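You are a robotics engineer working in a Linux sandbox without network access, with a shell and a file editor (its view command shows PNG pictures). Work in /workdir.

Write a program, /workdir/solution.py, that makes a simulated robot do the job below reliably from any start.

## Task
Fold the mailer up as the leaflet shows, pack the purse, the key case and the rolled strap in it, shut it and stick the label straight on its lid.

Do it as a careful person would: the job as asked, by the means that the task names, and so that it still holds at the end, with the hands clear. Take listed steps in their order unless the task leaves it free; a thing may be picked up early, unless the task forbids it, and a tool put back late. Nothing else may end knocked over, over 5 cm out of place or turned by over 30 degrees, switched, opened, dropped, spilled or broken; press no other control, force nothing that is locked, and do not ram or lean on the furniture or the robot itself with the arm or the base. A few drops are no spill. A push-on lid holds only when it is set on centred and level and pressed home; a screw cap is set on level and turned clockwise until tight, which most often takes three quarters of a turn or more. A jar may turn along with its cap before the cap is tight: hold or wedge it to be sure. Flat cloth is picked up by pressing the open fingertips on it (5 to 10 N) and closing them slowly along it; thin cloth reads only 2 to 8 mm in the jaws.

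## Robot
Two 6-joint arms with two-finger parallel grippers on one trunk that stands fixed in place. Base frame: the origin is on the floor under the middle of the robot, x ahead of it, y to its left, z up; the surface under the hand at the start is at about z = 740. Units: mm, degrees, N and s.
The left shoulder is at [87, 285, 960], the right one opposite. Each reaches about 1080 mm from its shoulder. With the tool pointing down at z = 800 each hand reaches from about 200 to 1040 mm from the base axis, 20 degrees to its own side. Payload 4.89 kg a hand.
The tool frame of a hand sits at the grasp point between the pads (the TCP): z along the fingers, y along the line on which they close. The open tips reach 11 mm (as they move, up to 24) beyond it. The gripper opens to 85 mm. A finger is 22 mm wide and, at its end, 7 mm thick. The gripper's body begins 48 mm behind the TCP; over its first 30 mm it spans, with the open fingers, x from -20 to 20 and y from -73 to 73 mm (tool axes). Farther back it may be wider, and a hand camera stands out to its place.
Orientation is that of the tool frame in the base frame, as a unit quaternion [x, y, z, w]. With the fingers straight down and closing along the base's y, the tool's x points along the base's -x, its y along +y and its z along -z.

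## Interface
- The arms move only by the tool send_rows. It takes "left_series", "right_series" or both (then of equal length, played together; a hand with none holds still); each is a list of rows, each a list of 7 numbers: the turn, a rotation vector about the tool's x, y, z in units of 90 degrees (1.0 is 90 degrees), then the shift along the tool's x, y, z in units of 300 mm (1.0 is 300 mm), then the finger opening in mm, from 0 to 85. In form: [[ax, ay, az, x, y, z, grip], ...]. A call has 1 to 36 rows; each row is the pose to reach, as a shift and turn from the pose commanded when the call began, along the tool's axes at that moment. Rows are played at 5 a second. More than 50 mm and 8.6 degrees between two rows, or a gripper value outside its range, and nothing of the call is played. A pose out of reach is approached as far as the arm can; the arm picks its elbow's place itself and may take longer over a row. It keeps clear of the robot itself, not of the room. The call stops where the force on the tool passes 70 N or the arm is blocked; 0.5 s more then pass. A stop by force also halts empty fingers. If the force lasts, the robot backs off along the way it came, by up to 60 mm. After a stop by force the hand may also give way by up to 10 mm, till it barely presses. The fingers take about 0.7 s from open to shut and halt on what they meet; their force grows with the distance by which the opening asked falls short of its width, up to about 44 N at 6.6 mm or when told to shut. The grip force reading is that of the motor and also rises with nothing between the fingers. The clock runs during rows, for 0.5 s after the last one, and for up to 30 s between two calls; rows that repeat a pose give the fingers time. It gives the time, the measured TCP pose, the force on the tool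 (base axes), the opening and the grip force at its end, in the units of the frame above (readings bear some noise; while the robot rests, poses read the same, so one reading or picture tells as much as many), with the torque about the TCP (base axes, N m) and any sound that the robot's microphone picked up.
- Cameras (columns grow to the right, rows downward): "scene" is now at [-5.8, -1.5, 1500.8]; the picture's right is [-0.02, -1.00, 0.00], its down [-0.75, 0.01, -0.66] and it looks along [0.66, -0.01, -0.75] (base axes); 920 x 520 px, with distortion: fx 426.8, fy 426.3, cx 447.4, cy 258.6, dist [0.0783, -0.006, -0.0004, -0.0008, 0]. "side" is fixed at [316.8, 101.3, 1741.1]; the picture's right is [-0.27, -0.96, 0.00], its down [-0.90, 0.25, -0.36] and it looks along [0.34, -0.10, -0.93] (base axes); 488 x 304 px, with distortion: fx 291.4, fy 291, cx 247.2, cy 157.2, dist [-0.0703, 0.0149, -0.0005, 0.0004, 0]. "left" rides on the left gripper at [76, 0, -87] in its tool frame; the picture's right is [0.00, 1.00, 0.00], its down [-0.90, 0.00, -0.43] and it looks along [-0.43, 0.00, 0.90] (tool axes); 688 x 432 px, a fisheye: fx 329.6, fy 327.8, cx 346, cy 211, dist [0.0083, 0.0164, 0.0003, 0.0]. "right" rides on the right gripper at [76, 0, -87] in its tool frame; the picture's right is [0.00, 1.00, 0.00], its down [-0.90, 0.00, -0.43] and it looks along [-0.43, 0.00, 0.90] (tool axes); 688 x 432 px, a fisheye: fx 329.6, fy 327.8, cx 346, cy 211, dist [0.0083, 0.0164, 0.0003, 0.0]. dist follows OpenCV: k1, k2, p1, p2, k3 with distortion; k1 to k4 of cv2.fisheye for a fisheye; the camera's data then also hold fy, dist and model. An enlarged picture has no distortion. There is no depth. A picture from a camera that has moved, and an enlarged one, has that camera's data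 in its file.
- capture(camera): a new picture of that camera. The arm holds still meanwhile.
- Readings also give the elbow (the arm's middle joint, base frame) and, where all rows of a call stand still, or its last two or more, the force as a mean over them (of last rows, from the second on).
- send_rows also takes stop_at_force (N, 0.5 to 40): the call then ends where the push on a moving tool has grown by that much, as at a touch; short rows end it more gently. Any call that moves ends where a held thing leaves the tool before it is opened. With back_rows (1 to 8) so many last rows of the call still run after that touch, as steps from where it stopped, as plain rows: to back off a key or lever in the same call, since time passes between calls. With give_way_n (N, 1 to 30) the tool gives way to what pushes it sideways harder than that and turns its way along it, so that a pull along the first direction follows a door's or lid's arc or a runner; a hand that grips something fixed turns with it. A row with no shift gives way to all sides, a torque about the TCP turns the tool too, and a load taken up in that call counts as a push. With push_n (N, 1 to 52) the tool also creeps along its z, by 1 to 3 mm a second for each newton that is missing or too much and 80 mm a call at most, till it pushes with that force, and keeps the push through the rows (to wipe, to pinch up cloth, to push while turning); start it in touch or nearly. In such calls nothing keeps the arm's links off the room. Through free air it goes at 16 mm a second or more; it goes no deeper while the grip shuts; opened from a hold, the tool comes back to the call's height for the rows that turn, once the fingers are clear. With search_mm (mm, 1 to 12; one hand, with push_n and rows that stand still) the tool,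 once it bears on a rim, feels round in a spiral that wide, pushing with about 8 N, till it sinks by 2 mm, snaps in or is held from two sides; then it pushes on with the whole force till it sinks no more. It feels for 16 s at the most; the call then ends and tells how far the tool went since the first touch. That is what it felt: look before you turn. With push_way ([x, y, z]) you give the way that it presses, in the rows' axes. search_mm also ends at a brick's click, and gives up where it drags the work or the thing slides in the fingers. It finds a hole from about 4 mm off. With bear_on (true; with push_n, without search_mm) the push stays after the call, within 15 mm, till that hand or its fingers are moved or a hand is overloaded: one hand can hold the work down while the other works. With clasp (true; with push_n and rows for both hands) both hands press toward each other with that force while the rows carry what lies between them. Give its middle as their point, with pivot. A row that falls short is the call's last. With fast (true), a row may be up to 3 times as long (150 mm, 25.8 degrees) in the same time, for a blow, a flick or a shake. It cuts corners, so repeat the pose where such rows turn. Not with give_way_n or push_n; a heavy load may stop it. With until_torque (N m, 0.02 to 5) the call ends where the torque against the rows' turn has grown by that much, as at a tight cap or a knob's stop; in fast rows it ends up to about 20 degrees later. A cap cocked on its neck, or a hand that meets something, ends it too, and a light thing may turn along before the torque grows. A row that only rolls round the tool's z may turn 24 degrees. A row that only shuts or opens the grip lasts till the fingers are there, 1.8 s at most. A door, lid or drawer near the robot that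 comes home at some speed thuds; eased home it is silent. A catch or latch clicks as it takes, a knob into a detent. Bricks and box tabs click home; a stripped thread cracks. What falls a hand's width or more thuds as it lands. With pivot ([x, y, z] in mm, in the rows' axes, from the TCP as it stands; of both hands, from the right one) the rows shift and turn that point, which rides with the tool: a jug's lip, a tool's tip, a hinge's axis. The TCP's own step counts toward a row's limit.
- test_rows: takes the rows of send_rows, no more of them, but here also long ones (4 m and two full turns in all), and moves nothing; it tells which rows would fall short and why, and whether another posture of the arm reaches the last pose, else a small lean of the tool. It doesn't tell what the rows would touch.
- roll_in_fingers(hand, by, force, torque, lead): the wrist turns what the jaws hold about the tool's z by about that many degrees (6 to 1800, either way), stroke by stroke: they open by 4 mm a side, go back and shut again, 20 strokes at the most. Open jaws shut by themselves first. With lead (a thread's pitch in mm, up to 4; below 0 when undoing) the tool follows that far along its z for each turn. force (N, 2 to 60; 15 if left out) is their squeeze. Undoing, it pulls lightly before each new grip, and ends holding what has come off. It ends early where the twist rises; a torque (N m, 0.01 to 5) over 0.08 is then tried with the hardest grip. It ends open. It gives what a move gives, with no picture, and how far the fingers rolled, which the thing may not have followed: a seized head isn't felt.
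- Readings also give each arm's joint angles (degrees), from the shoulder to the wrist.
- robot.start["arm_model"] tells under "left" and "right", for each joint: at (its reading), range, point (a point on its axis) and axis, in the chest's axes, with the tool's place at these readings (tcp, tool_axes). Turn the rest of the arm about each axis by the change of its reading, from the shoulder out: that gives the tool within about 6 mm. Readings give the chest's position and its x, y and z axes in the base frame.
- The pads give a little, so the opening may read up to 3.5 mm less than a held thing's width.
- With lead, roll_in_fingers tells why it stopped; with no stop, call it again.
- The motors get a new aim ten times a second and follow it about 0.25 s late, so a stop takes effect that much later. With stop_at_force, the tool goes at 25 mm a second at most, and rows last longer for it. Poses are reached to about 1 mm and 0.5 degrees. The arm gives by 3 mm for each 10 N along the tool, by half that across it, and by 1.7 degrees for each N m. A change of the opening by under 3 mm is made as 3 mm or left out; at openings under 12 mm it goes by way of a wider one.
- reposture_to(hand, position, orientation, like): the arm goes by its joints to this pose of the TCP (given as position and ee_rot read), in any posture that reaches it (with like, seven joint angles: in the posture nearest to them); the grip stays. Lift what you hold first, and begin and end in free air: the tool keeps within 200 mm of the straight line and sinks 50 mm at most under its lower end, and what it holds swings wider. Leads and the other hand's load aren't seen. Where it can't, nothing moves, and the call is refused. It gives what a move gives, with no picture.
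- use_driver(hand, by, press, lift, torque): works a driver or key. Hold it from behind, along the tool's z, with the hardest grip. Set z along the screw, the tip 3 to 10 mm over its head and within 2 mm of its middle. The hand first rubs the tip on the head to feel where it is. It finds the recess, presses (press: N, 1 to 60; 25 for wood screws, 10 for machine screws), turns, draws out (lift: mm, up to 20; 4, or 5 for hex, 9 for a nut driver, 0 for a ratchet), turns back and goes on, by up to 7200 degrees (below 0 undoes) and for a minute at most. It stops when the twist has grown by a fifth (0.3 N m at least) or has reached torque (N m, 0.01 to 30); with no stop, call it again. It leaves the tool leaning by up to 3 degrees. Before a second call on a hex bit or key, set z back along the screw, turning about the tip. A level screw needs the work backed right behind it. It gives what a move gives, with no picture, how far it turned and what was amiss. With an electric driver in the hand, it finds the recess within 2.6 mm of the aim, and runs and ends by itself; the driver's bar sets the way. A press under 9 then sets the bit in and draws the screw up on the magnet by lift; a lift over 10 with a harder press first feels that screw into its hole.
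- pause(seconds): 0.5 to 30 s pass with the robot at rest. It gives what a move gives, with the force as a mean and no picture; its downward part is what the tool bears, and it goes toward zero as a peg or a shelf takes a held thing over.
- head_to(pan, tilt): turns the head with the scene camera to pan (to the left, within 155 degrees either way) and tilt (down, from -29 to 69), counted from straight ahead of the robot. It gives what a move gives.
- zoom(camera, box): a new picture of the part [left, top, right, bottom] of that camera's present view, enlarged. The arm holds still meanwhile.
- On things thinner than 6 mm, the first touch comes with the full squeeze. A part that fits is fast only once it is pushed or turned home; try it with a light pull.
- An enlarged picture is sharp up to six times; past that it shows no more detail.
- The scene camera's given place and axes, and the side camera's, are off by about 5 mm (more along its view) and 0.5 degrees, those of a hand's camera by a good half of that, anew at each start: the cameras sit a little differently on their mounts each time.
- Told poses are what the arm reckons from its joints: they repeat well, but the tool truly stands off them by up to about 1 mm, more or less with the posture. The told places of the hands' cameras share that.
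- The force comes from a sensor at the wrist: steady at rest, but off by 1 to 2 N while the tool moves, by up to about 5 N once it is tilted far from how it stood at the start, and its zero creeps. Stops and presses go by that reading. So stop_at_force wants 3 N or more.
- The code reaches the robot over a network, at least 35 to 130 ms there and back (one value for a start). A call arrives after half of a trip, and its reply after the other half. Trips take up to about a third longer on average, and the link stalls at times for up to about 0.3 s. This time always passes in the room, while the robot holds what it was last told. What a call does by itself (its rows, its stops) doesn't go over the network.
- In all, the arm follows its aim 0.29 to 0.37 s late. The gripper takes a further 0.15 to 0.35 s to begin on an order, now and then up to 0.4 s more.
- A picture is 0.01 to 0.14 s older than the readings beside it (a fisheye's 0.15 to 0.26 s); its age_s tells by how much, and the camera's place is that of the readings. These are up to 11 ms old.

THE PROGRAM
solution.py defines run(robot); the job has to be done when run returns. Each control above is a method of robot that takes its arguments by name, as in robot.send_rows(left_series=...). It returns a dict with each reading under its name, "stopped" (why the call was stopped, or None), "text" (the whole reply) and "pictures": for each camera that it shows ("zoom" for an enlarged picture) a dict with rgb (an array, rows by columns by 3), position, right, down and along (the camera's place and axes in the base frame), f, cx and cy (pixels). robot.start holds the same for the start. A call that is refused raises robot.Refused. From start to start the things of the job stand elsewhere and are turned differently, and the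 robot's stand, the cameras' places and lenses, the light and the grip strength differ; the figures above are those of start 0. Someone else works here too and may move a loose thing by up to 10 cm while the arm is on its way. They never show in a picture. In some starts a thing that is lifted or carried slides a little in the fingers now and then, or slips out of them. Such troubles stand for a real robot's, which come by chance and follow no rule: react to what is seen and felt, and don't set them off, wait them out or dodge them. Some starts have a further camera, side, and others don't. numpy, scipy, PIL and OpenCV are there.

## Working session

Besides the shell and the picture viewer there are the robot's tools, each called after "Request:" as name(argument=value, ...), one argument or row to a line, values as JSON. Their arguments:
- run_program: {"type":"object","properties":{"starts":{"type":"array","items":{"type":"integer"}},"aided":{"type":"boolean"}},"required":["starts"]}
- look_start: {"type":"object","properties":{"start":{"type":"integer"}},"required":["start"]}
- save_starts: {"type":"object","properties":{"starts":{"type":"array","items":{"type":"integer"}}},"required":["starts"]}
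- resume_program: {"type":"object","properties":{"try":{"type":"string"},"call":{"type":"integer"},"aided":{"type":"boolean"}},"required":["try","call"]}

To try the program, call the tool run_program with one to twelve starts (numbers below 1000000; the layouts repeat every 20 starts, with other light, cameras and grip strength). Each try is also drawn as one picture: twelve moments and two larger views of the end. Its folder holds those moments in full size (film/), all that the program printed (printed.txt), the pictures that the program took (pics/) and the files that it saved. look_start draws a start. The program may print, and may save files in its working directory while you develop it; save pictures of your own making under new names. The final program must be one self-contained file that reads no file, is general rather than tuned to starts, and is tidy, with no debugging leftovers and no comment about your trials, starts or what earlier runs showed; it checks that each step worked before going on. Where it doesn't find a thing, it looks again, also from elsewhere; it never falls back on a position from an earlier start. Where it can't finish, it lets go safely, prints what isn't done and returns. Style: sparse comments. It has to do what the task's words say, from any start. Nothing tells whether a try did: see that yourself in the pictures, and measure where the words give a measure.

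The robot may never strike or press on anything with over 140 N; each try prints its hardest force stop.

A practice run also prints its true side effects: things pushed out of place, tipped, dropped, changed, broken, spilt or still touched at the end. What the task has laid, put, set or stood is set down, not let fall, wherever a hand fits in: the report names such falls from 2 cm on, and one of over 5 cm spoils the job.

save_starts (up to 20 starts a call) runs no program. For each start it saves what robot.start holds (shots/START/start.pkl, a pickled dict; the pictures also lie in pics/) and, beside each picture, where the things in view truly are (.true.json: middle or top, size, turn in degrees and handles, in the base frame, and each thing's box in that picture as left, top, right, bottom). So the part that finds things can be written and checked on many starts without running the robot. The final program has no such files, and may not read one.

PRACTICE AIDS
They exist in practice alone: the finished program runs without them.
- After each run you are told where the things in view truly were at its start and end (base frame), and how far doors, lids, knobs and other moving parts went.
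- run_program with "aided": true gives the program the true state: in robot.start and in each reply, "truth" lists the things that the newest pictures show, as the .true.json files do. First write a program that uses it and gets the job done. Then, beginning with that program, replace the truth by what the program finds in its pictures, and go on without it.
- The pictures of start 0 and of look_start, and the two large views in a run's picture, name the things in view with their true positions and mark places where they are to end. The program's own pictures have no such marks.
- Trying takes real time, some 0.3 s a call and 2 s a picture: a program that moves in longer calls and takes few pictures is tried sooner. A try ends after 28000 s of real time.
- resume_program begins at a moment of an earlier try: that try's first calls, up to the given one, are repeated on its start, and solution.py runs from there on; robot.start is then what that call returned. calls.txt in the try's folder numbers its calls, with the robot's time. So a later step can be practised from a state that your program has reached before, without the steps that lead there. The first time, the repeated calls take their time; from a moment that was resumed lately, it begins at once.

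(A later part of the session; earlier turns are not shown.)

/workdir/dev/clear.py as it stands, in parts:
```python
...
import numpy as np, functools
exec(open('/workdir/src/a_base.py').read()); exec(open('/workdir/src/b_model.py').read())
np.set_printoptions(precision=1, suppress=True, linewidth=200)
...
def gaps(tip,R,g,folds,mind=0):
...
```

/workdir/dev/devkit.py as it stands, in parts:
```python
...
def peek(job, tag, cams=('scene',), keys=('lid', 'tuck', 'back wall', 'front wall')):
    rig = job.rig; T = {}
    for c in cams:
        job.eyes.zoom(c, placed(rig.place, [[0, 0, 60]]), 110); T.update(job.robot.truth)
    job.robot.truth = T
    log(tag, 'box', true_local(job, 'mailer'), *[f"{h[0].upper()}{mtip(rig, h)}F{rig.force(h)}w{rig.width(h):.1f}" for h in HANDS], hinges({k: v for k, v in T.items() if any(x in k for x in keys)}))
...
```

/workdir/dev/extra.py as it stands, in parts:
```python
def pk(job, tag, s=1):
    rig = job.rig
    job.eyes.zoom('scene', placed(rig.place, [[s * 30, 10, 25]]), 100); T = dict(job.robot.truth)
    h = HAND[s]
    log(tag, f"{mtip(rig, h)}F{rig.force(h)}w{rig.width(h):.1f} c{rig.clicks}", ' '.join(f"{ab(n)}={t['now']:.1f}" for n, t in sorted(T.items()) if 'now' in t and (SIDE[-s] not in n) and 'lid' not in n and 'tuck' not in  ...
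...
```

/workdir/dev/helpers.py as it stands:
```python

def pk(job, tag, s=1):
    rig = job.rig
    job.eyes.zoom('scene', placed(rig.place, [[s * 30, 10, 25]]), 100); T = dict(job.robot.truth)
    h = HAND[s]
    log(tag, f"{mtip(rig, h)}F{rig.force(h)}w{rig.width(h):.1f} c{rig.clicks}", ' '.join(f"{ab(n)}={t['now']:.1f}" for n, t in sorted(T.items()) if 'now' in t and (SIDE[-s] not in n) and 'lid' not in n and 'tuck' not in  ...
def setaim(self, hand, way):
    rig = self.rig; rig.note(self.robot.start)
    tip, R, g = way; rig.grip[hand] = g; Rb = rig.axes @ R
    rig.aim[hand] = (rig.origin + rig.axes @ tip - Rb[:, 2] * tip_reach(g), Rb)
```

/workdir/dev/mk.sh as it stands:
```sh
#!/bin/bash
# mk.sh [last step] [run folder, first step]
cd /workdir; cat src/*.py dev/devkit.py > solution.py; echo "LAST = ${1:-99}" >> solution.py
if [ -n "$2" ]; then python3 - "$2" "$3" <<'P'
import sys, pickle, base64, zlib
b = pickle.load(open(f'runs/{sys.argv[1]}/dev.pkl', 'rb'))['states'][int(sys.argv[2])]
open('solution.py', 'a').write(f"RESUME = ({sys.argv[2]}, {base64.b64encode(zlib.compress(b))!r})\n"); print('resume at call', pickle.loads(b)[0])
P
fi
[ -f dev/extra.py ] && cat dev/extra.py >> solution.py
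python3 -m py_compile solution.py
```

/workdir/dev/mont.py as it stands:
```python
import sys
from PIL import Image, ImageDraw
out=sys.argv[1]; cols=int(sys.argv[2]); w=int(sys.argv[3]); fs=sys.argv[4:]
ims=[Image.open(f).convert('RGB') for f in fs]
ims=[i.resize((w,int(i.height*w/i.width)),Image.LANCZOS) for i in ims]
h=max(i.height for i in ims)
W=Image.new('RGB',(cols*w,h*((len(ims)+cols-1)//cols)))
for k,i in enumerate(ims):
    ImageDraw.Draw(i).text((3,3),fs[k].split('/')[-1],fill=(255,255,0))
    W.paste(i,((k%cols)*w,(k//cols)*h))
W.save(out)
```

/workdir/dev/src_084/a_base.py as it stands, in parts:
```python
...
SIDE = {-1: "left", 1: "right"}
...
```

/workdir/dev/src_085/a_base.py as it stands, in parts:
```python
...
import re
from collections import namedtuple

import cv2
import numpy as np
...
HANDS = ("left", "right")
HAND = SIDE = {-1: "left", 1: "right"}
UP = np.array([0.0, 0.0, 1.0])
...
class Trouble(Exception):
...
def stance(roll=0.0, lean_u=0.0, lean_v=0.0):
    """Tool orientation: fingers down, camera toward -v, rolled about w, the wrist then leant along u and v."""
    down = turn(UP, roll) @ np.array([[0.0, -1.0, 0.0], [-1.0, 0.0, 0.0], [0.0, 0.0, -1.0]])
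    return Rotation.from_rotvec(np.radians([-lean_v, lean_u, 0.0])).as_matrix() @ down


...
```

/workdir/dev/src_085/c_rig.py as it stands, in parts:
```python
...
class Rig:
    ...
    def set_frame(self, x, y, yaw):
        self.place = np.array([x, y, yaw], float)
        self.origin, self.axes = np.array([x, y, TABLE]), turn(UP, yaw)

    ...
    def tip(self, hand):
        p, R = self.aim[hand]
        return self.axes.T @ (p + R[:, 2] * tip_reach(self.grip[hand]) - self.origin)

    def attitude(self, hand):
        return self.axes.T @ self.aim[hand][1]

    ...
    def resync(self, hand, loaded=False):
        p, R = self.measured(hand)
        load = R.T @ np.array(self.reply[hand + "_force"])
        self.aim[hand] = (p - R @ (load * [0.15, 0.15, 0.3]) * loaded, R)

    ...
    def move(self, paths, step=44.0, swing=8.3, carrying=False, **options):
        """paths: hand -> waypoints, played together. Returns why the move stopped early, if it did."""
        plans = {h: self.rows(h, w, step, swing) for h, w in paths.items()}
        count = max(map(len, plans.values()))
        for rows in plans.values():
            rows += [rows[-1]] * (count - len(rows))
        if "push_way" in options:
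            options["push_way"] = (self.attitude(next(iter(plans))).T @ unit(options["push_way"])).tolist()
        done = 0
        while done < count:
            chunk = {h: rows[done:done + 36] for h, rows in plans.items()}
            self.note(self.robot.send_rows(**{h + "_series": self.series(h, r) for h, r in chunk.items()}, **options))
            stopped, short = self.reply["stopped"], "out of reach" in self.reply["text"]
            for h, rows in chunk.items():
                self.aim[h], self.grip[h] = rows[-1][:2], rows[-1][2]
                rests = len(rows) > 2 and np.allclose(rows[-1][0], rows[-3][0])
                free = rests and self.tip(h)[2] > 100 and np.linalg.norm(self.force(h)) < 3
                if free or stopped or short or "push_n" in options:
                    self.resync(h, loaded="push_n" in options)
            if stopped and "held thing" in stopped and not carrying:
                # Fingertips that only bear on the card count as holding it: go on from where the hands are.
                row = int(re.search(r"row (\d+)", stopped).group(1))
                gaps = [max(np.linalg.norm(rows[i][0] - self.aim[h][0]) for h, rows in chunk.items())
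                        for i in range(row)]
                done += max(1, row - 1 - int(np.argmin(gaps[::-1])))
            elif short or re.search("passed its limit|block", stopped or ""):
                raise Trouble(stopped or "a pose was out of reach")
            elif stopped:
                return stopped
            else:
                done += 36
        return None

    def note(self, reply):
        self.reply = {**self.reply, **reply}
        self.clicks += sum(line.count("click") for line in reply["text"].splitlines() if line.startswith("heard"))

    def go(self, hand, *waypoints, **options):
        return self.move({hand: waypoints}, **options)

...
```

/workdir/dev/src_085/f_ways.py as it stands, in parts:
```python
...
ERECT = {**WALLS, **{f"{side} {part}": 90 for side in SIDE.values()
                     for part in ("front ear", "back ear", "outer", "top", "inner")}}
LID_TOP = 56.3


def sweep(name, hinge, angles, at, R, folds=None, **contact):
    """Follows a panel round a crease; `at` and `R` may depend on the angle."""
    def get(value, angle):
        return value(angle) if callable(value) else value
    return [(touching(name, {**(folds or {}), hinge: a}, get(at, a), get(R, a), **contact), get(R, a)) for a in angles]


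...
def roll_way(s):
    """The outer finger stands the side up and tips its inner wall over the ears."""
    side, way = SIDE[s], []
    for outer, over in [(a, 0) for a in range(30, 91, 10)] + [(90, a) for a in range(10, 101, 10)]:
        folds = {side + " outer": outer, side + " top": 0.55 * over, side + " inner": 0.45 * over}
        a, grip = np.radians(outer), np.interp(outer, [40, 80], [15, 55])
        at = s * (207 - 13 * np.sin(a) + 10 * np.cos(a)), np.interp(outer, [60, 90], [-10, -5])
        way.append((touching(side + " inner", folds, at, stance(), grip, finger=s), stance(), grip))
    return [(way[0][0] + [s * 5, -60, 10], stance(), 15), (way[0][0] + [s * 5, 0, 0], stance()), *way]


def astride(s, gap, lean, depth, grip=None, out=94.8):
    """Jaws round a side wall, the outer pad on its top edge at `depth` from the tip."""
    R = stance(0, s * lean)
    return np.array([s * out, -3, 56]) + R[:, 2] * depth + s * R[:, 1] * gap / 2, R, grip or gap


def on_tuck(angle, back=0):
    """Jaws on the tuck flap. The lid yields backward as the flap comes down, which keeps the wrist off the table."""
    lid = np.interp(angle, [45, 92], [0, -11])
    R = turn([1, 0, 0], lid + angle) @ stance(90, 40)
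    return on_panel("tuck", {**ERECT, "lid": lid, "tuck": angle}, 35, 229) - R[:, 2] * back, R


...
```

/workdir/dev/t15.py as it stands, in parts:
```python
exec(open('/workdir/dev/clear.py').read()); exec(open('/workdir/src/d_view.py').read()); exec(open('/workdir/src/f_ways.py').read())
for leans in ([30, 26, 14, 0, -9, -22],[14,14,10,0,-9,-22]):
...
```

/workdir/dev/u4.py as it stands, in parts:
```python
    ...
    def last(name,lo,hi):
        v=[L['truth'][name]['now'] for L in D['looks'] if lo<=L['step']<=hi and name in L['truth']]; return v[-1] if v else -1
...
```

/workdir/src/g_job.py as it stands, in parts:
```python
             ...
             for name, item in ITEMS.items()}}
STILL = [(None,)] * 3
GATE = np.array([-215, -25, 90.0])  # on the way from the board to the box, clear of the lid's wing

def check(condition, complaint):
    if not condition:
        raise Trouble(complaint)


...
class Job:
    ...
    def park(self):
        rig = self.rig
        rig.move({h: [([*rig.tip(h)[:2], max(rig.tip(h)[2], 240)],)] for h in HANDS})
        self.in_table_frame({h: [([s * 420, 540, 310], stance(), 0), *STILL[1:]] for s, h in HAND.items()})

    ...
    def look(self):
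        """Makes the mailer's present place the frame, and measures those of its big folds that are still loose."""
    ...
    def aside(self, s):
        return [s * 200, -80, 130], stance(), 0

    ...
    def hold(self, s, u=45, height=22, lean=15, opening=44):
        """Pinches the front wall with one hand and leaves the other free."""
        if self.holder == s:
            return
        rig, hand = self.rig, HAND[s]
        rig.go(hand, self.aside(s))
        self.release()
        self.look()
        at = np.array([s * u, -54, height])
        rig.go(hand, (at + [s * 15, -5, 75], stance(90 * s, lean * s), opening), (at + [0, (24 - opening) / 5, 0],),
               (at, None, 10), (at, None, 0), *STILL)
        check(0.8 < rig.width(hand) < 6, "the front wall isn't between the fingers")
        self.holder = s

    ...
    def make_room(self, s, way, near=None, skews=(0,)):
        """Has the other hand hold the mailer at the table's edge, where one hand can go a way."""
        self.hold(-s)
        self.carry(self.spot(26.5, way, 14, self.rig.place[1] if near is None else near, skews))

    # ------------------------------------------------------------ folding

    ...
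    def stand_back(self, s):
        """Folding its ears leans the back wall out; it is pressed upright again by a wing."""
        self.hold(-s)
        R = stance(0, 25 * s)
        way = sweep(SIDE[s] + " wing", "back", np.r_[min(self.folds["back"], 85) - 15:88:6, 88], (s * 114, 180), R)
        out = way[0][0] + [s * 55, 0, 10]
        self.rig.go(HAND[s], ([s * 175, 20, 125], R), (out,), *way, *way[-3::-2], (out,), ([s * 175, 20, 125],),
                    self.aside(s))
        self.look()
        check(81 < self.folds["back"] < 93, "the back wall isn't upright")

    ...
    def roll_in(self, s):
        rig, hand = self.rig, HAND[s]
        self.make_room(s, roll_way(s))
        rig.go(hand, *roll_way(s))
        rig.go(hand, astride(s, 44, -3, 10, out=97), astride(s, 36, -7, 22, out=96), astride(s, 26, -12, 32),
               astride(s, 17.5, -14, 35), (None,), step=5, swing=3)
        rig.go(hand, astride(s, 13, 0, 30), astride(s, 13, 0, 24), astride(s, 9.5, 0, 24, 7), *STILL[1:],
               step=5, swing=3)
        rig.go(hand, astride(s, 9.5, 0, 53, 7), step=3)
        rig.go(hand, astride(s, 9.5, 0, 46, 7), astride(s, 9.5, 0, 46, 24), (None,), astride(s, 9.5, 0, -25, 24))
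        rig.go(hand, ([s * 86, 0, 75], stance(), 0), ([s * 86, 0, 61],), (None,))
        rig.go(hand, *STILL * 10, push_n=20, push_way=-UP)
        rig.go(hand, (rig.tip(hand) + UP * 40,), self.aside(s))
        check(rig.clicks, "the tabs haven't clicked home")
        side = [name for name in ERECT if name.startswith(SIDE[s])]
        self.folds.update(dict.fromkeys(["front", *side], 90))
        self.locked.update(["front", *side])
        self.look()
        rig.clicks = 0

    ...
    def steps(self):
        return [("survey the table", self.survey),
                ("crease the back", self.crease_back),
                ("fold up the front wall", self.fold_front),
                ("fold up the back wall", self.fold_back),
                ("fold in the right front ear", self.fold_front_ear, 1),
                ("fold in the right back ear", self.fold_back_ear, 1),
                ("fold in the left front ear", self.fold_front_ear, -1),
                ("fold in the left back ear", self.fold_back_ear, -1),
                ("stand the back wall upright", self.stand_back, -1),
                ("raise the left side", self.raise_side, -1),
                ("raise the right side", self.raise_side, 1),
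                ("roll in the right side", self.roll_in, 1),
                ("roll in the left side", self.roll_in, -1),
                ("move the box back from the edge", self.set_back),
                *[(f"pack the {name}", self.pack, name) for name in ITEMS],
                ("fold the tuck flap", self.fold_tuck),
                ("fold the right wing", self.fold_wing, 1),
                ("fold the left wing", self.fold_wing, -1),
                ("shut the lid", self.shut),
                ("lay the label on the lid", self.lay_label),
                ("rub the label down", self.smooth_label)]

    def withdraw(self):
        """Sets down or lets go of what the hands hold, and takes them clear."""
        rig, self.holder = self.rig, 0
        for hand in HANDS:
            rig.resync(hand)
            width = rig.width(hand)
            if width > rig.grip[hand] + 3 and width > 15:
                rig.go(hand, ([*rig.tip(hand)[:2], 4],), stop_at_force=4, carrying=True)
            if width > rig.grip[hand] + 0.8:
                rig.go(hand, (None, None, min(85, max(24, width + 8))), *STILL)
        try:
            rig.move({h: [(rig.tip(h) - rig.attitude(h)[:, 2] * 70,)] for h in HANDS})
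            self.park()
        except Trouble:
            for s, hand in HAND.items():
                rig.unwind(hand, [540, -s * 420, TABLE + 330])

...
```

```bash
cd /workdir && cp -r src dev/src_086 && python3 - <<'P'
import re
def sub(f, a, b):
    s = open(f).read(); assert s.count(a) == 1, (f, a, s.count(a)); open(f, 'w').write(s.replace(a, b))
g = 'src/g_job.py'
sub(g, '''        self.hold(-s)
        R = stance(0, 25 * s)
        way = sweep(SIDE[s] + " wing", "back", np.r_[min(self.folds["back"], 85) - 15:88:6, 88], (s * 114, 180), R)
''', '''        R = stance(0, 25 * s)
        way = sweep(SIDE[s] + " wing", "back", np.r_[self.folds["back"] - 15:92:6, 92], (s * 114, 180), R)
''')
sub(g, '''(out,), *way, *way[-3::-2], (out,), ([s * 175, 20, 125],),
                    self.aside(s))
        self.look()
        check(81 < self.folds["back"] < 93, "the back wall isn't upright")''', '''(out,), *way, *STILL[1:], *way[-3::-2], (out,),
                    ([s * 175, 20, 125],), self.aside(s))
        self.look()
        check(82 < self.folds["back"] < 93, "the back wall isn't upright")''')
sub(g, '''        rig, hand = self.rig, HAND[s]
        self.make_room(s, roll_way(s))
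        rig.go(hand, *roll_way(s))
''', '''        rig, hand, side = self.rig, HAND[s], SIDE[s]
        self.make_room(s, roll_way(s))
        if self.folds["back"] < 86:
            self.stand_back(s)
        rig.go(hand, *(upright_way(s) if side + " top" in self.folds else roll_way(s)))
        self.folds.update({side + " outer": 47, side + " top": 40, side + " inner": 80})
''')
sub(g, '''        side = [name for name in ERECT if name.startswith(SIDE[s])]
        self.folds.update(dict.fromkeys(["front", *side], 90))
        self.locked.update(["front", *side])
''', '''        fast = ["front", *[name for name in ERECT if name.startswith(side)]]
        self.folds.update(dict.fromkeys(fast, 90))
        self.locked.update(fast)
''')
sub(g, '''                ("stand the back wall upright", self.stand_back, -1),
''', '')
sub(g, '''        """Sets down or lets go of what the hands hold, and takes them clear."""
        rig, self.holder = self.rig, 0
        for hand in HANDS:
''', '''        """Sets down or lets go of what the hands hold and takes them clear, the one that steadies the mailer last."""
        rig, last, self.holder = self.rig, self.holder or -1, 0
        for hand in (HAND[-last], HAND[last]):
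''')
sub(g, '''        try:
            rig.move({h: [(rig.tip(h) - rig.attitude(h)[:, 2] * 70,)] for h in HANDS})
            self.park()
''', '''            with suppress(Trouble):
                rig.go(hand, (rig.tip(hand) - rig.attitude(hand)[:, 2] * 70,), *STILL)
        try:
            self.park()
''')
sub('src/a_base.py', 'from collections import namedtuple\n', 'from collections import namedtuple\nfrom contextlib import suppress\n')
sub('src/f_ways.py', '''def astride(s''', '''def upright_way(s):
    """Open jaws stand up a side that has been rolled and has sprung half open again."""
    way = [(np.array([s * (97 + 55 * np.cos(a) - grip / 2), -3, 55 * np.sin(a) - 9]), stance(), grip)
           for a, grip in zip(np.radians(np.linspace(27, 90, 8)), np.linspace(85, 64, 8))]
    return [(way[0][0] + UP * 90, stance(), 85), *STILL, (way[0][0] + UP * 25,), *way]


def astride(s''')
sub('src/g_job.py', 'STILL = [(None,)] * 3\n', '')
sub('src/f_ways.py', 'LID_TOP = 56.3\n', 'LID_TOP = 56.3\nSTILL = [(None,)] * 3\n')
c = 'src/c_rig.py'
sub(c, '''        done = 0
        while done < count:
''', '''        done = 0
        for _ in range(20):
''')
sub(c, '''done += max(1, row - 1 - int(np.argmin(gaps[::-1])))''', '''done += row - 1 - int(np.argmin(gaps[::-1]))''')
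sub(c, '''            elif stopped:
                return stopped
            else:
                done += 36
        return None
''', '''            elif stopped or done + 36 >= count:
                return stopped
            else:
                done += 36
        raise Trouble("the move keeps stopping")
''')
P
sed -n '/def move/,/def note/p' src/c_rig.py
cat dev/helpers.py > dev/extra.py && cat >> dev/extra.py <<'E'
_ff = Job.fold_front
FIRST = [1]
def fold_front(self):
    if FIRST.pop() if FIRST else 0:
        rig = self.rig; rig.note(self.robot.start)
        for h in HANDS: rig.grip[h] = 0
        raise Trouble('replayed stop')
    _ff(self)
Job.fold_front = fold_front
E
dev/mk.sh 3 087_start405014 2
```

```text
    def move(self, paths, step=44.0, swing=8.3, carrying=False, **options):
        """paths: hand -> waypoints, played together. Returns why the move stopped early, if it did."""
        plans = {h: self.rows(h, w, step, swing) for h, w in paths.items()}
        count = max(map(len, plans.values()))
        for rows in plans.values():
            rows += [rows[-1]] * (count - len(rows))
        if "push_way" in options:
            options["push_way"] = (self.attitude(next(iter(plans))).T @ unit(options["push_way"])).tolist()
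        done = 0
        for _ in range(20):
            chunk = {h: rows[done:done + 36] for h, rows in plans.items()}
            self.note(self.robot.send_rows(**{h + "_series": self.series(h, r) for h, r in chunk.items()}, **options))
            stopped, short = self.reply["stopped"], "out of reach" in self.reply["text"]
            for h, rows in chunk.items():
                self.aim[h], self.grip[h] = rows[-1][:2], rows[-1][2]
                rests = len(rows) > 2 and np.allclose(rows[-1][0], rows[-3][0])
                free = rests and self.tip(h)[2] > 100 and np.linalg.norm(self.force(h)) < 3
                if free or stopped or short or "push_n" in options:
                    self.resync(h, loaded="push_n" in options)
            if stopped and "held thing" in stopped and not carrying:
                # Fingertips that only bear on the card count as holding it: go on from where the hands are.
                row = int(re.search(r"row (\d+)", stopped).group(1))
                gaps = [max(np.linalg.norm(rows[i][0] - self.aim[h][0]) for h, rows in chunk.items())
                        for i in range(row)]
                done += row - 1 - int(np.argmin(gaps[::-1]))
            elif short or re.search("passed its limit|block", stopped or ""):
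                raise Trouble(stopped or "a pose was out of reach")
            elif stopped or done + 36 >= count:
                return stopped
            else:
                done += 36
        raise Trouble("the move keeps stopping")

    def note(self, reply):
resume at call 52
```

Request:
resume_program(
  try="086_start405014",
  call=56,
  aided=true,
)

```text
start 405014: the program ran to its end; ended at 192 s after 36 calls; force stops 1, the hardest at 70 N; side effects: none; picture: runs/101_start405014/film.png
truly, at the start (base frame, mm): mailer middle [684.0, 69.0, 741.0], turned -105.0 degrees; purse middle [702.0, 385.0, 758.0], turned -81.0 degrees; mailer inside top [688.0, 68.0, 743.0], turned -105.0 degrees; key case middle [787.0, 389.0, 758.0], turned -92.0 degrees; rolled strap middle [872.0, 394.0, 759.0], turned 93.0 degrees; label middle [752.0, -240.0, 815.0], turned -94.0 degrees; mailer right inner wall middle [636.0, -106.0, 741.0], turned to 0.0 degrees (shut 90.0, open 0.0); mailer right wall top middle [644.0, -77.0, 741.0], turned to 0.0 degrees (shut 90.0, open 0.0); mailer right front ear middle [577.0, -19.0, 741.0], turned to -0.0 degrees (shut 90.0, open 0.0); mailer left front ear middle [637.0, 200.0, 741.0], turned to -0.0 degrees (shut 90.0, open 0.0); mailer right outer wall middle [652.0, -47.0, 741.0], turned to -0.0 degrees (shut 90.0, open 0.0); mailer left inner wall middle [733.0, 245.0, 741.0], turned to 0.0 degrees (shut 90.0, open 0.0); mailer left wall top middle [725.0, 216.0, 741.0], turned to 0.0 degrees (shut 90.0, open 0.0); mailer right back ear middle [731.0, -61.0, 741.0], turned to 0.0 degrees (shut 90.0, open 0.0); mailer left outer wall middle [717.0, 186.0, 741.0], turned to -0.0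 degrees (shut 90.0, open 0.0); order board middle [787.0, 389.0, 744.0], turned -87.0 degrees
truly, at the end (base frame, mm): mailer middle [664.0, 63.0, 742.0], turned -90.0 degrees; purse middle [702.0, 385.0, 758.0], turned -81.0 degrees; mailer inside top [668.0, 63.0, 743.0], turned -90.0 degrees; key case middle [787.0, 389.0, 758.0], turned -92.0 degrees; rolled strap middle [872.0, 394.0, 759.0], turned 93.0 degrees; label middle [752.0, -240.0, 815.0], turned -94.0 degrees; mailer left lid wing middle [719.0, 165.0, 850.0], turned to 0.4 degrees (shut 90.0, open 0.0); mailer left inner wall middle [663.0, 245.0, 741.0], turned to 0.6 degrees (shut 90.0, open 0.0); mailer left wall top middle [663.0, 215.0, 742.0], turned to -0.6 degrees (shut 90.0, open 0.0); mailer left back ear middle [724.0, 176.0, 767.0], turned to -13.2 degrees (shut 90.0, open 0.0); mailer left front ear middle [603.0, 176.0, 767.0], turned to -10.5 degrees (shut 90.0, open 0.0); mailer left outer wall middle [663.0, 184.0, 742.0], turned to 0.0 degrees (shut 90.0, open 0.0); mailer right front ear middle [604.0, -50.0, 767.0], turned to -10.5 degrees (shut 90.0, open 0.0); mailer right lid wing middle [720.0, -39.0, 850.0], turned to 0.1 degrees (shut 90.0, open 0.0); mailer right inner wall middle [664.0, -119.0, 742.0], turned to -0.1 degrees (shut 90.0, open 0.0); mailer right wall top middle [664.0, -89.0, 742.0], turned to 0.3 degrees (shut 90.0, open 0.0)
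truly, parts that move: mailer right inner wall turns from 90 (shut) to 0 (open) degrees: 0 at the start, -0.1 to 0 on the way, -0.1 at the end; mailer right wall top turns from 90 (shut) to 0 (open) degrees: 0 at the start, 0 to 0.5 on the way, 0.3 at the end; mailer right front ear turns from 90 (shut) to 0 (open) degrees: -0 at the start, -24.1 to -0 on the way, -10.5 at the end; mailer left front ear turns from 90 (shut) to 0 (open) degrees: -0 at the start, -24.1 to -0 on the way, -10.5 at the end; mailer right outer wall turns from 90 (shut) to 0 (open) degrees: -0 at the start, -0 to 0.3 on the way, 0.2 at the end; mailer left inner wall turns from 90 (shut) to 0 (open) degrees: 0 at the start, -0.2 to 0.7 on the way, 0.6 at the end; mailer left wall top turns from 90 (shut) to 0 (open) degrees: 0 at the start, -0.6 to 0.3 on the way, -0.6 at the end; mailer right back ear turns from 90 (shut) to 0 (open) degrees: 0 at the start, -28.3 to 0.1 on the way, -28.3 at the end
Trying to fold up the front wall: replayed stop
```

```bash
cd /workdir && d=$(ls -d runs/* | tail -1); cat $d/log.txt
```

```text
== 2 fold up the front wall call 52 t93
Trying to fold up the front wall: replayed stop
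  look#60 find_all [677.5  65.1 -86.6] err[-0.1  0.6  0.4] sh0.71 b~33  | 
  look#67 square [677.5  65.3 -86.6] err[-0.3  0.5  0.4] sh0.51 b~33  | 
  look#72 square [666.6  63.6 -88.8] err[-0.6 -0.4  0.2] sh0.49 b~33  | 
  look#80 expect [668.2  63.3 -88.4] err[-0.3  0.2 -0.4] sh0.61 f~86 b~32  | bw=32 fw=86 lfe=-10 rfe=-10
  angle front 86
== 3 fold up the back wall call 80 t154
  look#88 fold_back [663.9  63.2 -89.9] err[-0.2 -0.1  0.1] sh0.73 f~86 b~89  | lbe=-13 lfe=-10 rfe=-10
```

```bash
cd /workdir && sed -i 's/python3 - "$2" "$3"/python3 - "$2" "$3" "${4:-$3}"/; s/RESUME = ({sys.argv\[2\]}/RESUME = ({sys.argv[3]}/' dev/mk.sh && cat dev/helpers.py > dev/extra.py && cat >> dev/extra.py <<'E'
_ri = Job.roll_in
FIRST = [1]
def roll_in(self, s):
    if FIRST.pop() if FIRST else 0:
        rig = self.rig; rig.note(self.robot.start); rig.grip['right'] = 0; rig.resync('right')
        self.folds.update({"right outer": 47, "right top": 40, "right inner": 80})
        raise Trouble('replayed no click')
    _ri(self, s); pk(self, 'end', s)
Job.roll_in = roll_in
E
dev/mk.sh 11 087_start394011 11 10
```

```text
resume at call 94
```

Request:
resume_program(
  try="087_start394011",
  call=102,
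  aided=true,
)

```text
start 394011: the program ran to its end; ended at 476 s after 87 calls; force stops 0; side effects: none; picture: runs/102_start394011/film.png
truly, at the start (base frame, mm): mailer middle [639.0, 181.0, 741.0], turned -127.0 degrees; purse middle [747.0, 443.0, 758.0], turned 96.0 degrees; mailer inside top [642.0, 179.0, 743.0], turned -127.0 degrees; key case middle [662.0, 443.0, 758.0], turned 85.0 degrees; rolled strap middle [577.0, 444.0, 759.0], turned -90.0 degrees; label middle [596.0, -219.0, 815.0], turned -103.0 degrees; order board middle [662.0, 443.0, 744.0], turned 90.0 degrees; mailer right inner wall middle [530.0, 35.0, 741.0], turned to 0.0 degrees (shut 90.0, open 0.0); label feeder middle [655.0, -232.0, 777.0], turned -103.0 degrees; mailer right wall top middle [548.0, 59.0, 741.0], turned to 0.0 degrees (shut 90.0, open 0.0); mailer right back ear middle [635.0, 42.0, 741.0], turned to 0.0 degrees (shut 90.0, open 0.0); mailer left front ear middle [642.0, 320.0, 741.0], turned to -0.0 degrees (shut 90.0, open 0.0); mailer right outer wall middle [566.0, 84.0, 741.0], turned to -0.0 degrees (shut 90.0, open 0.0); mailer right lid wing middle [708.0, 2.0, 741.0], turned to 0.0 degrees (shut 90.0, open 0.0); mailer front wall middle [574.0, 229.0, 741.0], turned to 0.0 degrees (shut 90.0, open 0.0); mailer right front ear middle [506.0, 138.0, 741.0], turned to -0.0 degrees (shut 90.0, open 0.0)
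truly, at the end (base frame, mm): mailer middle [509.0, 44.0, 741.0], turned -91.0 degrees; purse middle [747.0, 443.0, 758.0], turned 96.0 degrees; mailer inside top [513.0, 44.0, 743.0], turned -91.0 degrees; key case middle [662.0, 443.0, 758.0], turned 85.0 degrees; rolled strap middle [577.0, 444.0, 759.0], turned -90.0 degrees; label middle [596.0, -219.0, 815.0], turned -103.0 degrees; mailer left inner wall middle [511.0, 210.0, 792.0], turned to 1.0 degrees (shut 90.0, open 0.0); order board middle [662.0, 443.0, 744.0], turned 90.0 degrees; mailer left lid wing middle [569.0, 145.0, 850.0], turned to 0.4 degrees (shut 90.0, open 0.0); label feeder middle [655.0, -232.0, 777.0], turned -103.0 degrees; mailer left wall top middle [511.0, 185.0, 774.0], turned to 0.9 degrees (shut 90.0, open 0.0); mailer tuck flap middle [572.0, 43.0, 925.0], turned to 0.1 degrees (shut 90.0, open 0.0); mailer left outer wall middle [510.0, 160.0, 757.0], turned to 34.1 degrees (shut 90.0, open 0.0); mailer left back ear middle [541.0, 135.0, 768.0], turned to 85.9 degrees (shut 90.0, open 0.0); mailer left front ear middle [477.0, 137.0, 770.0], turned to 83.0 degrees (shut 90.0, open 0.0); mailer right lid wing middle [566.0, -59.0, 850.0], turned to 0.4 degrees (shut 90.0, open 0.0)
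truly, parts that move: mailer right inner wall turns from 90 (shut) to 0 (open) degrees: 0 at the start, 0 to 121.3 on the way, 59.2 at the end; mailer right wall top turns from 90 (shut) to 0 (open) degrees: 0 at the start, -3.5 to 40.4 on the way, 11.1 at the end; mailer right back ear turns from 90 (shut) to 0 (open) degrees: 0 at the start, 0 to 103.9 on the way, 85.1 at the end; mailer left front ear turns from 90 (shut) to 0 (open) degrees: -0 at the start, -0 to 87.7 on the way, 83 at the end; mailer right outer wall turns from 90 (shut) to 0 (open) degrees: -0 at the start, -0 to 85.8 on the way, 1.8 at the end; mailer right lid wing turns from 90 (shut) to 0 (open) degrees: 0 at the start, -0.5 to 1.4 on the way, 0.4 at the end; mailer front wall turns from 90 (shut) to 0 (open) degrees: 0 at the start, 0 to 92.6 on the way, 84.6 at the end; mailer right front ear turns from 90 (shut) to 0 (open) degrees: -0 at the start, -9.6 to 89.2 on the way, 15.5 at the end
Trying to roll in the right side: replayed no click
Trying to roll in the right side: the tabs haven't clicked home
Trying to roll in the right side: the tabs haven't clicked home
Trying to roll in the right side: the tabs haven't clicked home
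```

```bash
cd /workdir && d=$(ls -d runs/* | tail -1); cat $d/log.txt; grep roll_in $d/moves.txt
```

```text
== 10 roll in the right side call 94 t266
Trying to roll in the right side: replayed no click
  look#103 find_all [514.3  60.4 -90.1] err[-0.4  1.3 -0.1] sh0.81 f~86 b~85 l~36 r~46  | lbe=86 lfe=83 low=36
  look#110 hold [514.2  60.3 -90.1] err[-0.3  1.2 -0.1] sh0.83 f~86 b~85 l~36 r~46  | bw=85 fw=86 lbe=86 lfe=83 low=36
  look#113 stand_back [517.2  60.8 -90.2] err[-0.8  1.2 -0.2] sh0.58 f~89 b~89 l~36 r~45  | bw=88 fw=90 lbe=86 lfe=84 low=36 rfe=86
    #121 > stopped in row 5 (right hand): the held thing left the tool; the commanded pose is now the
Trying to roll in the right side: the tabs haven't clicked home
  look#131 find_all [519.1  44.9 -89.1] err[-0.9  1.1 -0.1] sh0.73 f~85 b~82 l~34 r~6  | lbe=85 lfe=83 low=34 riw=59
  look#138 hold [519.   44.8 -89.1] err[-0.8  1.1 -0.1] sh0.73 f~85 b~82 l~34 r~6  | bw=82 fw=86 lbe=85 lfe=83 low=34
  look#141 carry [512.5  45.  -90.3] err[-1.   1.5 -0.3] sh0.52 f~89 b~81 l~32 r~5  | bw=81 fw=90 lbe=85 lfe=84 low=34 rfe=-9
  look#143 stand_back [512.4  45.  -90.3] err[-1.   1.4 -0.3] sh0.52 f~89 b~88 l~33 r~5  | bw=87 fw=90 lbe=85 lfe=84 low=34 riw=59
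Trying to roll in the right side: the tabs haven't clicked home
  look#160 find_all [512.2  44.6 -90.3] err[-0.6  1.2 -0.3] sh0.73 f~84 b~87 l~34 r~50  | lbe=86 lfe=83 low=34
  look#167 hold [512.1  44.5 -90.3] err[-0.5  1.1 -0.3] sh0.73 f~84 b~87 l~34 r~51  | bw=87 fw=84 lbe=86 lfe=83 low=34
Trying to roll in the right side: the tabs haven't clicked home
GAVE UP
#114 t330 roll_in:1030 R[67. -3. 43.]F[ 1.   0.5 -0.6]w64.8
#115 t333 roll_in:1032 R[88. -2. 31.]F[-15.8  -3.8  29.2]w54.0
#116 t336 roll_in:1034 R[88. -3. 30.]F[-10.2   0.1   0.5]w52.8
#117 t339 roll_in:1036 R[87. -1.  9.]F[-10.8  -0.5  17.7]w57.2
#118 t341 roll_in:1037 R[88. -5. 74.]F[-12.3  -1.3 -11.3]w51.7
#119 t342 roll_in:1038 R[87. -1. 60.]F[-1.7 -3.5  3.1]w52.8
#120 t349 roll_in:1039 R[91.  2.  7.]F[11.3 -1.2 20. ]w55.7
#122 t352 roll_in:1040 R[198. -79. 129.]F[-0.4 -0.1 -0.4]w0.0
#144 t391 roll_in:1030 R[65. -4. 46.]F[ 0.2 -0.2  0.2]w64.0
#145 t394 roll_in:1032 R[95. -3. 20.]F[-0.7 -0.   0.5]w17.7
#146 t397 roll_in:1034 R[90. -3. 32.]F[-0.7 -0.1 -0.4]w7.2
#147 t400 roll_in:1036 R[90. -3.  3.]F[-0.5 -0.1  0.6]w7.2
#148 t402 roll_in:1037 R[90. -3. 81.]F[-0.2 -0.2 -0.4]w24.3
#149 t403 roll_in:1038 R[86. -1. 61.]F[-0.   0.2  0.2]w0.0
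#150 t410 roll_in:1039 R[85. -1. 30.]F[ 0.1 -6.1 19.8]w0.0
#151 t412 roll_in:1040 R[200. -80. 128.]F[-0.6  0.4  0. ]w0.0
#169 t442 roll_in:1030 R[65. -5. 46.]F[0.3 0.2 0.3]w64.0
#170 t446 roll_in:1032 R[95. -5. 33.]F[ 6.1 -9.3 32.6]w21.3
#171 t450 roll_in:1034 R[90. -5. 32.]F[-0.2  0.3  0.5]w6.1
#172 t453 roll_in:1036 R[90. -5.  4.]F[0.1 0.2 0.7]w6.1
#173 t455 roll_in:1037 R[90. -5. 81.]F[ 0.   0.  -0.3]w23.9
#174 t456 roll_in:1038 R[86. -2. 61.]F[-0.3 -0.   0.7]w0.0
#175 t463 roll_in:1039 R[86. -2. 31.]F[-0.9 -5.5 19.5]w0.0
#176 t465 roll_in:1040 R[200. -80. 128.]F[-0.4 -0.2 -0.4]w0.0
```

```bash
cd /workdir && d=runs/102_start394011; grep -n "zoom\|capture" $d/calls.txt | tail -28 | head -8; tail -2 $d/calls.txt; cat dev/helpers.py > dev/extra.py && cat >> dev/extra.py <<'E'
def roll_in(self, s):
    rig, hand = self.rig, HAND[s]
    rig.note(self.robot.start); rig.grip = dict(left=0, right=0); rig.resync('right'); rig.resync('left'); rig.set_frame(517.2, 60.8, -90.2)
    way = upright_way(s)
    pk(self, 'before')
    rig.go(hand, *way[:6]); pk(self, 'down')
    for i in range(6, len(way), 2):
        rig.go(hand, *way[i:i + 2]); pk(self, f'w{i}')
    peek(self, 'end', ('left', 'right'), ('right',))
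Job.roll_in = roll_in
E
dev/mk.sh 10 087_start394011 11 10
```

```text
94:94 266.0 s zoom
110:110 306.2 s capture
111:111 307.0 s zoom
112:112 307.9 s capture
113:113 308.4 s capture
114:114 308.5 s capture
115:115 308.9 s capture
116:116 309.1 s capture
188 472.0 s send_rows
189 475.6 s send_rows
resume at call 94
```

Request:
resume_program(
  try="102_start394011",
  call=121,
  aided=true,
)

```text
start 394011: the program ran to its end; ended at 334 s after 13 calls; force stops 0; side effects: parcel front is still touched; parcel right side is still touched; picture: runs/103_start394011/film.png
truly, at the start (base frame, mm): mailer middle [639.0, 181.0, 741.0], turned -127.0 degrees; purse middle [747.0, 443.0, 758.0], turned 96.0 degrees; mailer inside top [642.0, 179.0, 743.0], turned -127.0 degrees; key case middle [662.0, 443.0, 758.0], turned 85.0 degrees; rolled strap middle [577.0, 444.0, 759.0], turned -90.0 degrees; label middle [596.0, -219.0, 815.0], turned -103.0 degrees; order board middle [662.0, 443.0, 744.0], turned 90.0 degrees; mailer right inner wall middle [530.0, 35.0, 741.0], turned to 0.0 degrees (shut 90.0, open 0.0); label feeder middle [655.0, -232.0, 777.0], turned -103.0 degrees; mailer right wall top middle [548.0, 59.0, 741.0], turned to 0.0 degrees (shut 90.0, open 0.0); mailer right back ear middle [635.0, 42.0, 741.0], turned to 0.0 degrees (shut 90.0, open 0.0); mailer left front ear middle [642.0, 320.0, 741.0], turned to -0.0 degrees (shut 90.0, open 0.0); mailer right outer wall middle [566.0, 84.0, 741.0], turned to -0.0 degrees (shut 90.0, open 0.0); mailer right lid wing middle [708.0, 2.0, 741.0], turned to 0.0 degrees (shut 90.0, open 0.0); mailer front wall middle [574.0, 229.0, 741.0], turned to 0.0 degrees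 (shut 90.0, open 0.0); mailer right front ear middle [506.0, 138.0, 741.0], turned to -0.0 degrees (shut 90.0, open 0.0)
truly, at the end (base frame, mm): mailer middle [516.0, 60.0, 742.0], turned -90.0 degrees; purse middle [747.0, 443.0, 758.0], turned 96.0 degrees; mailer inside top [520.0, 60.0, 743.0], turned -90.0 degrees; key case middle [662.0, 443.0, 758.0], turned 85.0 degrees; rolled strap middle [577.0, 444.0, 759.0], turned -90.0 degrees; label middle [596.0, -219.0, 815.0], turned -103.0 degrees; mailer right inner wall middle [516.0, -5.0, 797.0], turned to 64.0 degrees (shut 90.0, open 0.0); mailer right wall top middle [516.0, -33.0, 799.0], turned to 38.5 degrees (shut 90.0, open 0.0); mailer right outer wall middle [516.0, -34.0, 769.0], turned to 87.4 degrees (shut 90.0, open 0.0); mailer left front ear middle [485.0, 153.0, 768.0], turned to 84.5 degrees (shut 90.0, open 0.0); mailer right front ear middle [485.0, -30.0, 768.0], turned to 89.3 degrees (shut 90.0, open 0.0); mailer front wall middle [462.0, 60.0, 769.0], turned to 89.9 degrees (shut 90.0, open 0.0); mailer right lid wing middle [576.0, -42.0, 850.0], turned to 1.4 degrees (shut 90.0, open 0.0); mailer left outer wall middle [516.0, 176.0, 758.0], turned to 35.7 degrees (shut 90.0, open 0.0); mailer back wall middle [572.0, 60.0, 769.0], turned to 86.1 degrees (shut 90.0, open 0.0); mailer left back ear middle [548.0, 152.0, 769.0], turned to 85.7 degrees (shut 90.0, open 0.0)
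truly, parts that move: mailer right inner wall turns from 90 (shut) to 0 (open) degrees: 0 at the start, 0 to 81.9 on the way, 64 at the end; mailer right wall top turns from 90 (shut) to 0 (open) degrees: 0 at the start, 0 to 40.4 on the way, 38.5 at the end; mailer right back ear turns from 90 (shut) to 0 (open) degrees: 0 at the start, 0 to 85.8 on the way, 85.7 at the end; mailer left front ear turns from 90 (shut) to 0 (open) degrees: -0 at the start, -0 to 84.5 on the way, 84.5 at the end; mailer right outer wall turns from 90 (shut) to 0 (open) degrees: -0 at the start, -0 to 87.4 on the way, 87.4 at the end; mailer right lid wing turns from 90 (shut) to 0 (open) degrees: 0 at the start, 0 to 1.4 on the way, 1.4 at the end; mailer front wall turns from 90 (shut) to 0 (open) degrees: 0 at the start, 0 to 89.9 on the way, 89.9 at the end; mailer right front ear turns from 90 (shut) to 0 (open) degrees: -0 at the start, -0 to 89.3 on the way, 89.3 at the end
```

```bash
cd /workdir && d=$(ls -d runs/* | tail -1); cat $d/log.txt; python3 dev/mont.py pics/m.png 4 400 $(ls $d/pics/*zoom.png | tail -8)
```

```text
== 10 roll in the right side call 94 t266
before [201.9 -82.5 128.2]F[-0.1  0.3  0. ]w0.0 c0 bw=87.4 fw=89.8 rfe=85.8
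down [103.   -2.4  15.7]F[0.1 0.2 1. ]w85.1 c0 fw=89.8 rfe=85.7 riw=66.2 row=45.1 rwt=38.5
w6 [96.5 -3.4 29. ]F[ 0.2  0.1 -0.1]w79.2 c0 fw=89.8 rbe=85.8 rfe=85.6 riw=64.1 row=45.0 rwt=38.5
w8 [85.6 -3.2 39.1]F[ 0.5  0.2 -0.6]w73.2 c0 bw=86.4 fw=89.8 rfe=87.2 riw=64.1 row=60.4 rwt=38.6
w10 [72.  -3.1 44.6]F[ 0.9  0.1 -0.6]w67.6 c0 bw=86.1 fw=89.9 rfe=88.6 riw=64.0 row=78.6 rwt=38.5
w12 [65.3 -2.9 44.7]F[ 1.4 -0.1  0.2]w64.8 c0 bw=86.1 fw=89.9 rfe=89.3 riw=64.0 row=87.4 rwt=38.5
end box [ 0.8 -1.2  2.   0.2  0. ] L[-43.7 -55.4  23.1]F[-2.7 -0.1  1. ]w2.9 R[65.3 -2.9 44.7]F[ 1.4 -0.1  0.2]w64.8 rfe=89 riw=64 row=87 rwt=38
```

View /workdir/pics/m.png

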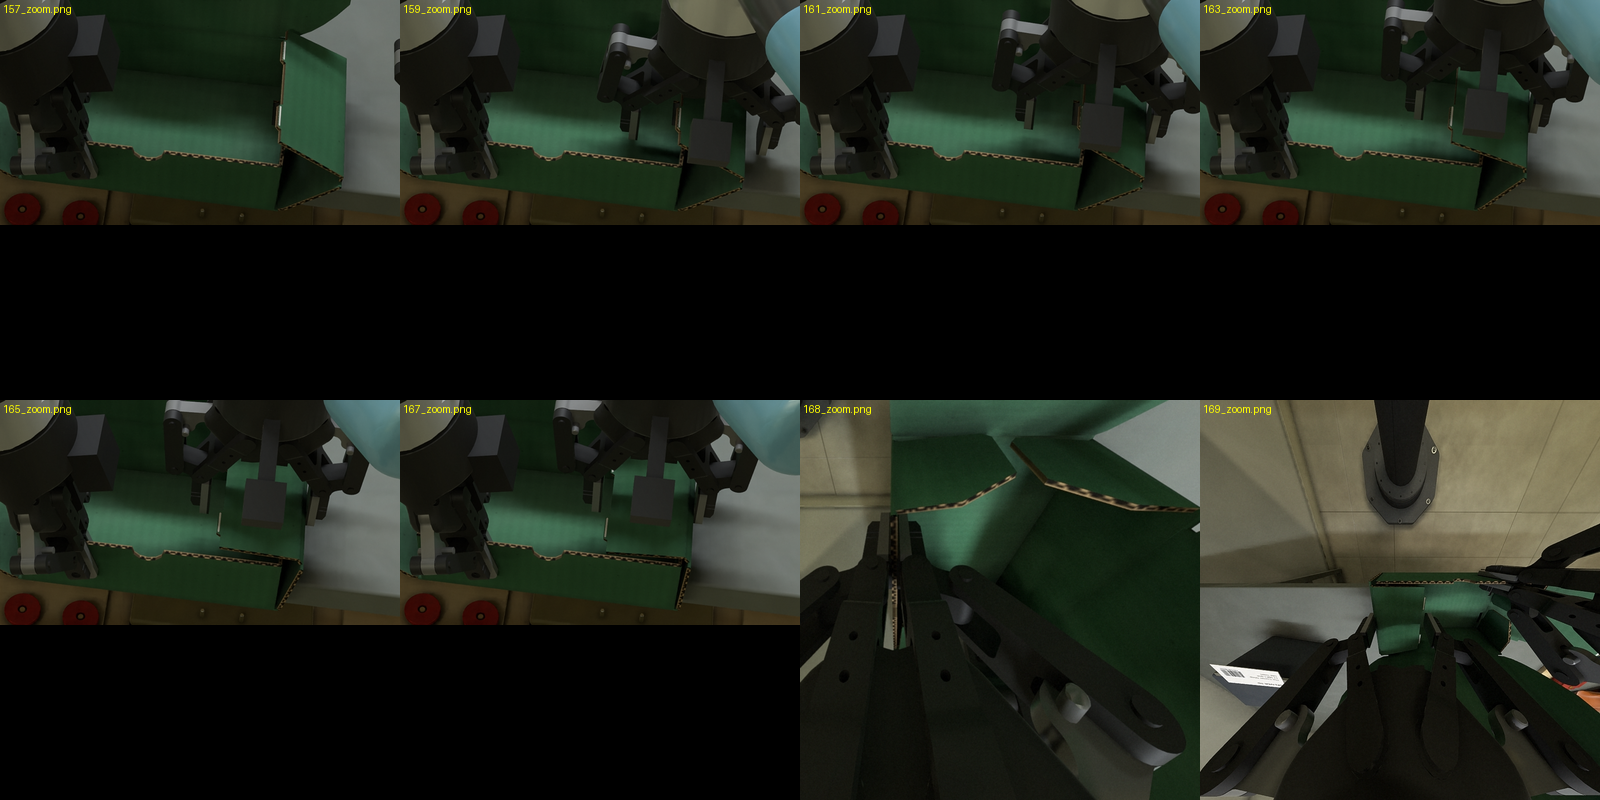

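```bash
cd /workdir && python3 - <<'P'
def sub(f, a, b):
    s = open(f).read(); assert s.count(a) == 1, (f, a, s.count(a)); open(f, 'w').write(s.replace(a, b))
f = 'src/f_ways.py'
s = open(f).read()
i, j = s.index('def upright_way'), s.index('def on_tuck')
s = s[:i] + '''def astride(s, gap, lean, depth, grip=None, out=94.8, high=56):
    """Jaws round a side wall, the outer pad on its top edge at `depth` from the tip."""
    R = stance(0, s * lean)
    return np.array([s * out, -3, high]) + R[:, 2] * depth + s * R[:, 1] * gap / 2, R, grip or gap


def upright_way(s):
    """Stands up a rolled side that has sprung half open, and brings the inner finger over its inner wall."""
    way = [astride(s, 85 - 20 * f, 24 * f, 9, None, 97 + 3 * f + 55 * np.cos(a), 55 * np.sin(a))
           for f, a in zip(np.linspace(0, 1, 8), np.radians(np.linspace(27, 90, 8)))]
    return [(way[0][0] + UP * 90, *way[0][1:]), *STILL, (way[0][0] + UP * 25,), *way, astride(s, 44, 24, 9, out=100),
            *STILL[1:]]


''' + s[j:]
s = s.replace('"""The outer finger stands the side up and tips', '"""The inner finger stands the side up and tips')
open(f, 'w').write(s)
sub('src/g_job.py', 'side + " inner": 80}', 'side + " inner": 70}')
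P
cat dev/helpers.py > dev/extra.py && cat >> dev/extra.py <<'E'
_ri = Job.roll_in
FIRST = [1]
def roll_in(self, s):
    if FIRST.pop() if FIRST else 0:
        rig = self.rig; rig.note(self.robot.start); rig.grip = dict(left=0, right=0); rig.resync('right'); rig.resync('left'); rig.set_frame(517.2, 60.8, -90.2)
        self.folds.update({"right outer": 47, "right top": 40, "right inner": 70, "back": 88})
        self.make_room = lambda *a: None
    _ri(self, s); pk(self, 'end', s); self.__dict__.pop('make_room', 0)
Job.roll_in = roll_in
E
dev/mk.sh 11 087_start394011 11 10
```

```text
resume at call 94
```

Request:
resume_program(
  try="102_start394011",
  call=121,
  aided=true,
)

```text
start 394011: the program ran to its end; ended at 455 s after 67 calls; force stops 0; side effects: parcel on the floor; picture: runs/104_start394011/film.png
truly, at the start (base frame, mm): mailer middle [639.0, 181.0, 741.0], turned -127.0 degrees; purse middle [747.0, 443.0, 758.0], turned 96.0 degrees; mailer inside top [642.0, 179.0, 743.0], turned -127.0 degrees; key case middle [662.0, 443.0, 758.0], turned 85.0 degrees; rolled strap middle [577.0, 444.0, 759.0], turned -90.0 degrees; label middle [596.0, -219.0, 815.0], turned -103.0 degrees; order board middle [662.0, 443.0, 744.0], turned 90.0 degrees; mailer right inner wall middle [530.0, 35.0, 741.0], turned to 0.0 degrees (shut 90.0, open 0.0); label feeder middle [655.0, -232.0, 777.0], turned -103.0 degrees; mailer right wall top middle [548.0, 59.0, 741.0], turned to 0.0 degrees (shut 90.0, open 0.0); mailer right back ear middle [635.0, 42.0, 741.0], turned to 0.0 degrees (shut 90.0, open 0.0); mailer left front ear middle [642.0, 320.0, 741.0], turned to -0.0 degrees (shut 90.0, open 0.0); mailer right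 outer wall middle [566.0, 84.0, 741.0], turned to -0.0 degrees (shut 90.0, open 0.0); mailer right lid wing middle [708.0, 2.0, 741.0], turned to 0.0 degrees (shut 90.0, open 0.0); mailer front wall middle [574.0, 229.0, 741.0], turned to 0.0 degrees (shut 90.0, open 0.0); mailer right front ear middle [506.0, 138.0, 741.0], turned to -0.0 degrees (shut 90.0, open 0.0)
truly, at the end (base frame, mm): mailer middle [501.0, -44.0, 1.0], turned 20.0 degrees; purse middle [747.0, 443.0, 758.0], turned 96.0 degrees; mailer inside top [500.0, -40.0, 3.0], turned 20.0 degrees; key case middle [662.0, 443.0, 758.0], turned 85.0 degrees; rolled strap middle [577.0, 444.0, 759.0], turned -90.0 degrees; label middle [596.0, -219.0, 815.0], turned -103.0 degrees; order board middle [662.0, 443.0, 744.0], turned 90.0 degrees; label feeder middle [655.0, -232.0, 777.0], turned -103.0 degrees
truly, parts that move: mailer right inner wall turns from 90 (shut) to 0 (open) degrees: 0 at the start, 0 to 118.8 on the way, 40.3 at the end; mailer right wall top turns from 90 (shut) to 0 (open) degrees: 0 at the start, -0.5 to 81.9 on the way, 19 at the end; mailer right back ear turns from 90 (shut) to 0 (open) degrees: 0 at the start, 0 to 90 on the way, 89.8 at the end; mailer left front ear turns from 90 (shut) to 0 (open) degrees: -0 at the start, -0 to 86.9 on the way, 82.9 at the end; mailer right outer wall turns from 90 (shut) to 0 (open) degrees: -0 at the start, -0.1 to 90.4 on the way, 21.1 at the end; mailer right lid wing turns from 90 (shut) to 0 (open) degrees: 0 at the start, 0 to 1.4 on the way, 1.3 at the end; mailer front wall turns from 90 (shut) to 0 (open) degrees: 0 at the start, 0 to 91.6 on the way, 79.5 at the end; mailer right front ear turns from 90 (shut)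 to 0 (open) degrees: -0 at the start, -0 to 89.9 on the way, 81.8 at the end
Trying to roll in the right side: the tabs haven't clicked home
Trying to roll in the right side: the tabs haven't clicked home
Trying to roll in the right side: the mailer is nowhere to be seen
Trying to roll in the right side: the mailer is nowhere to be seen
```

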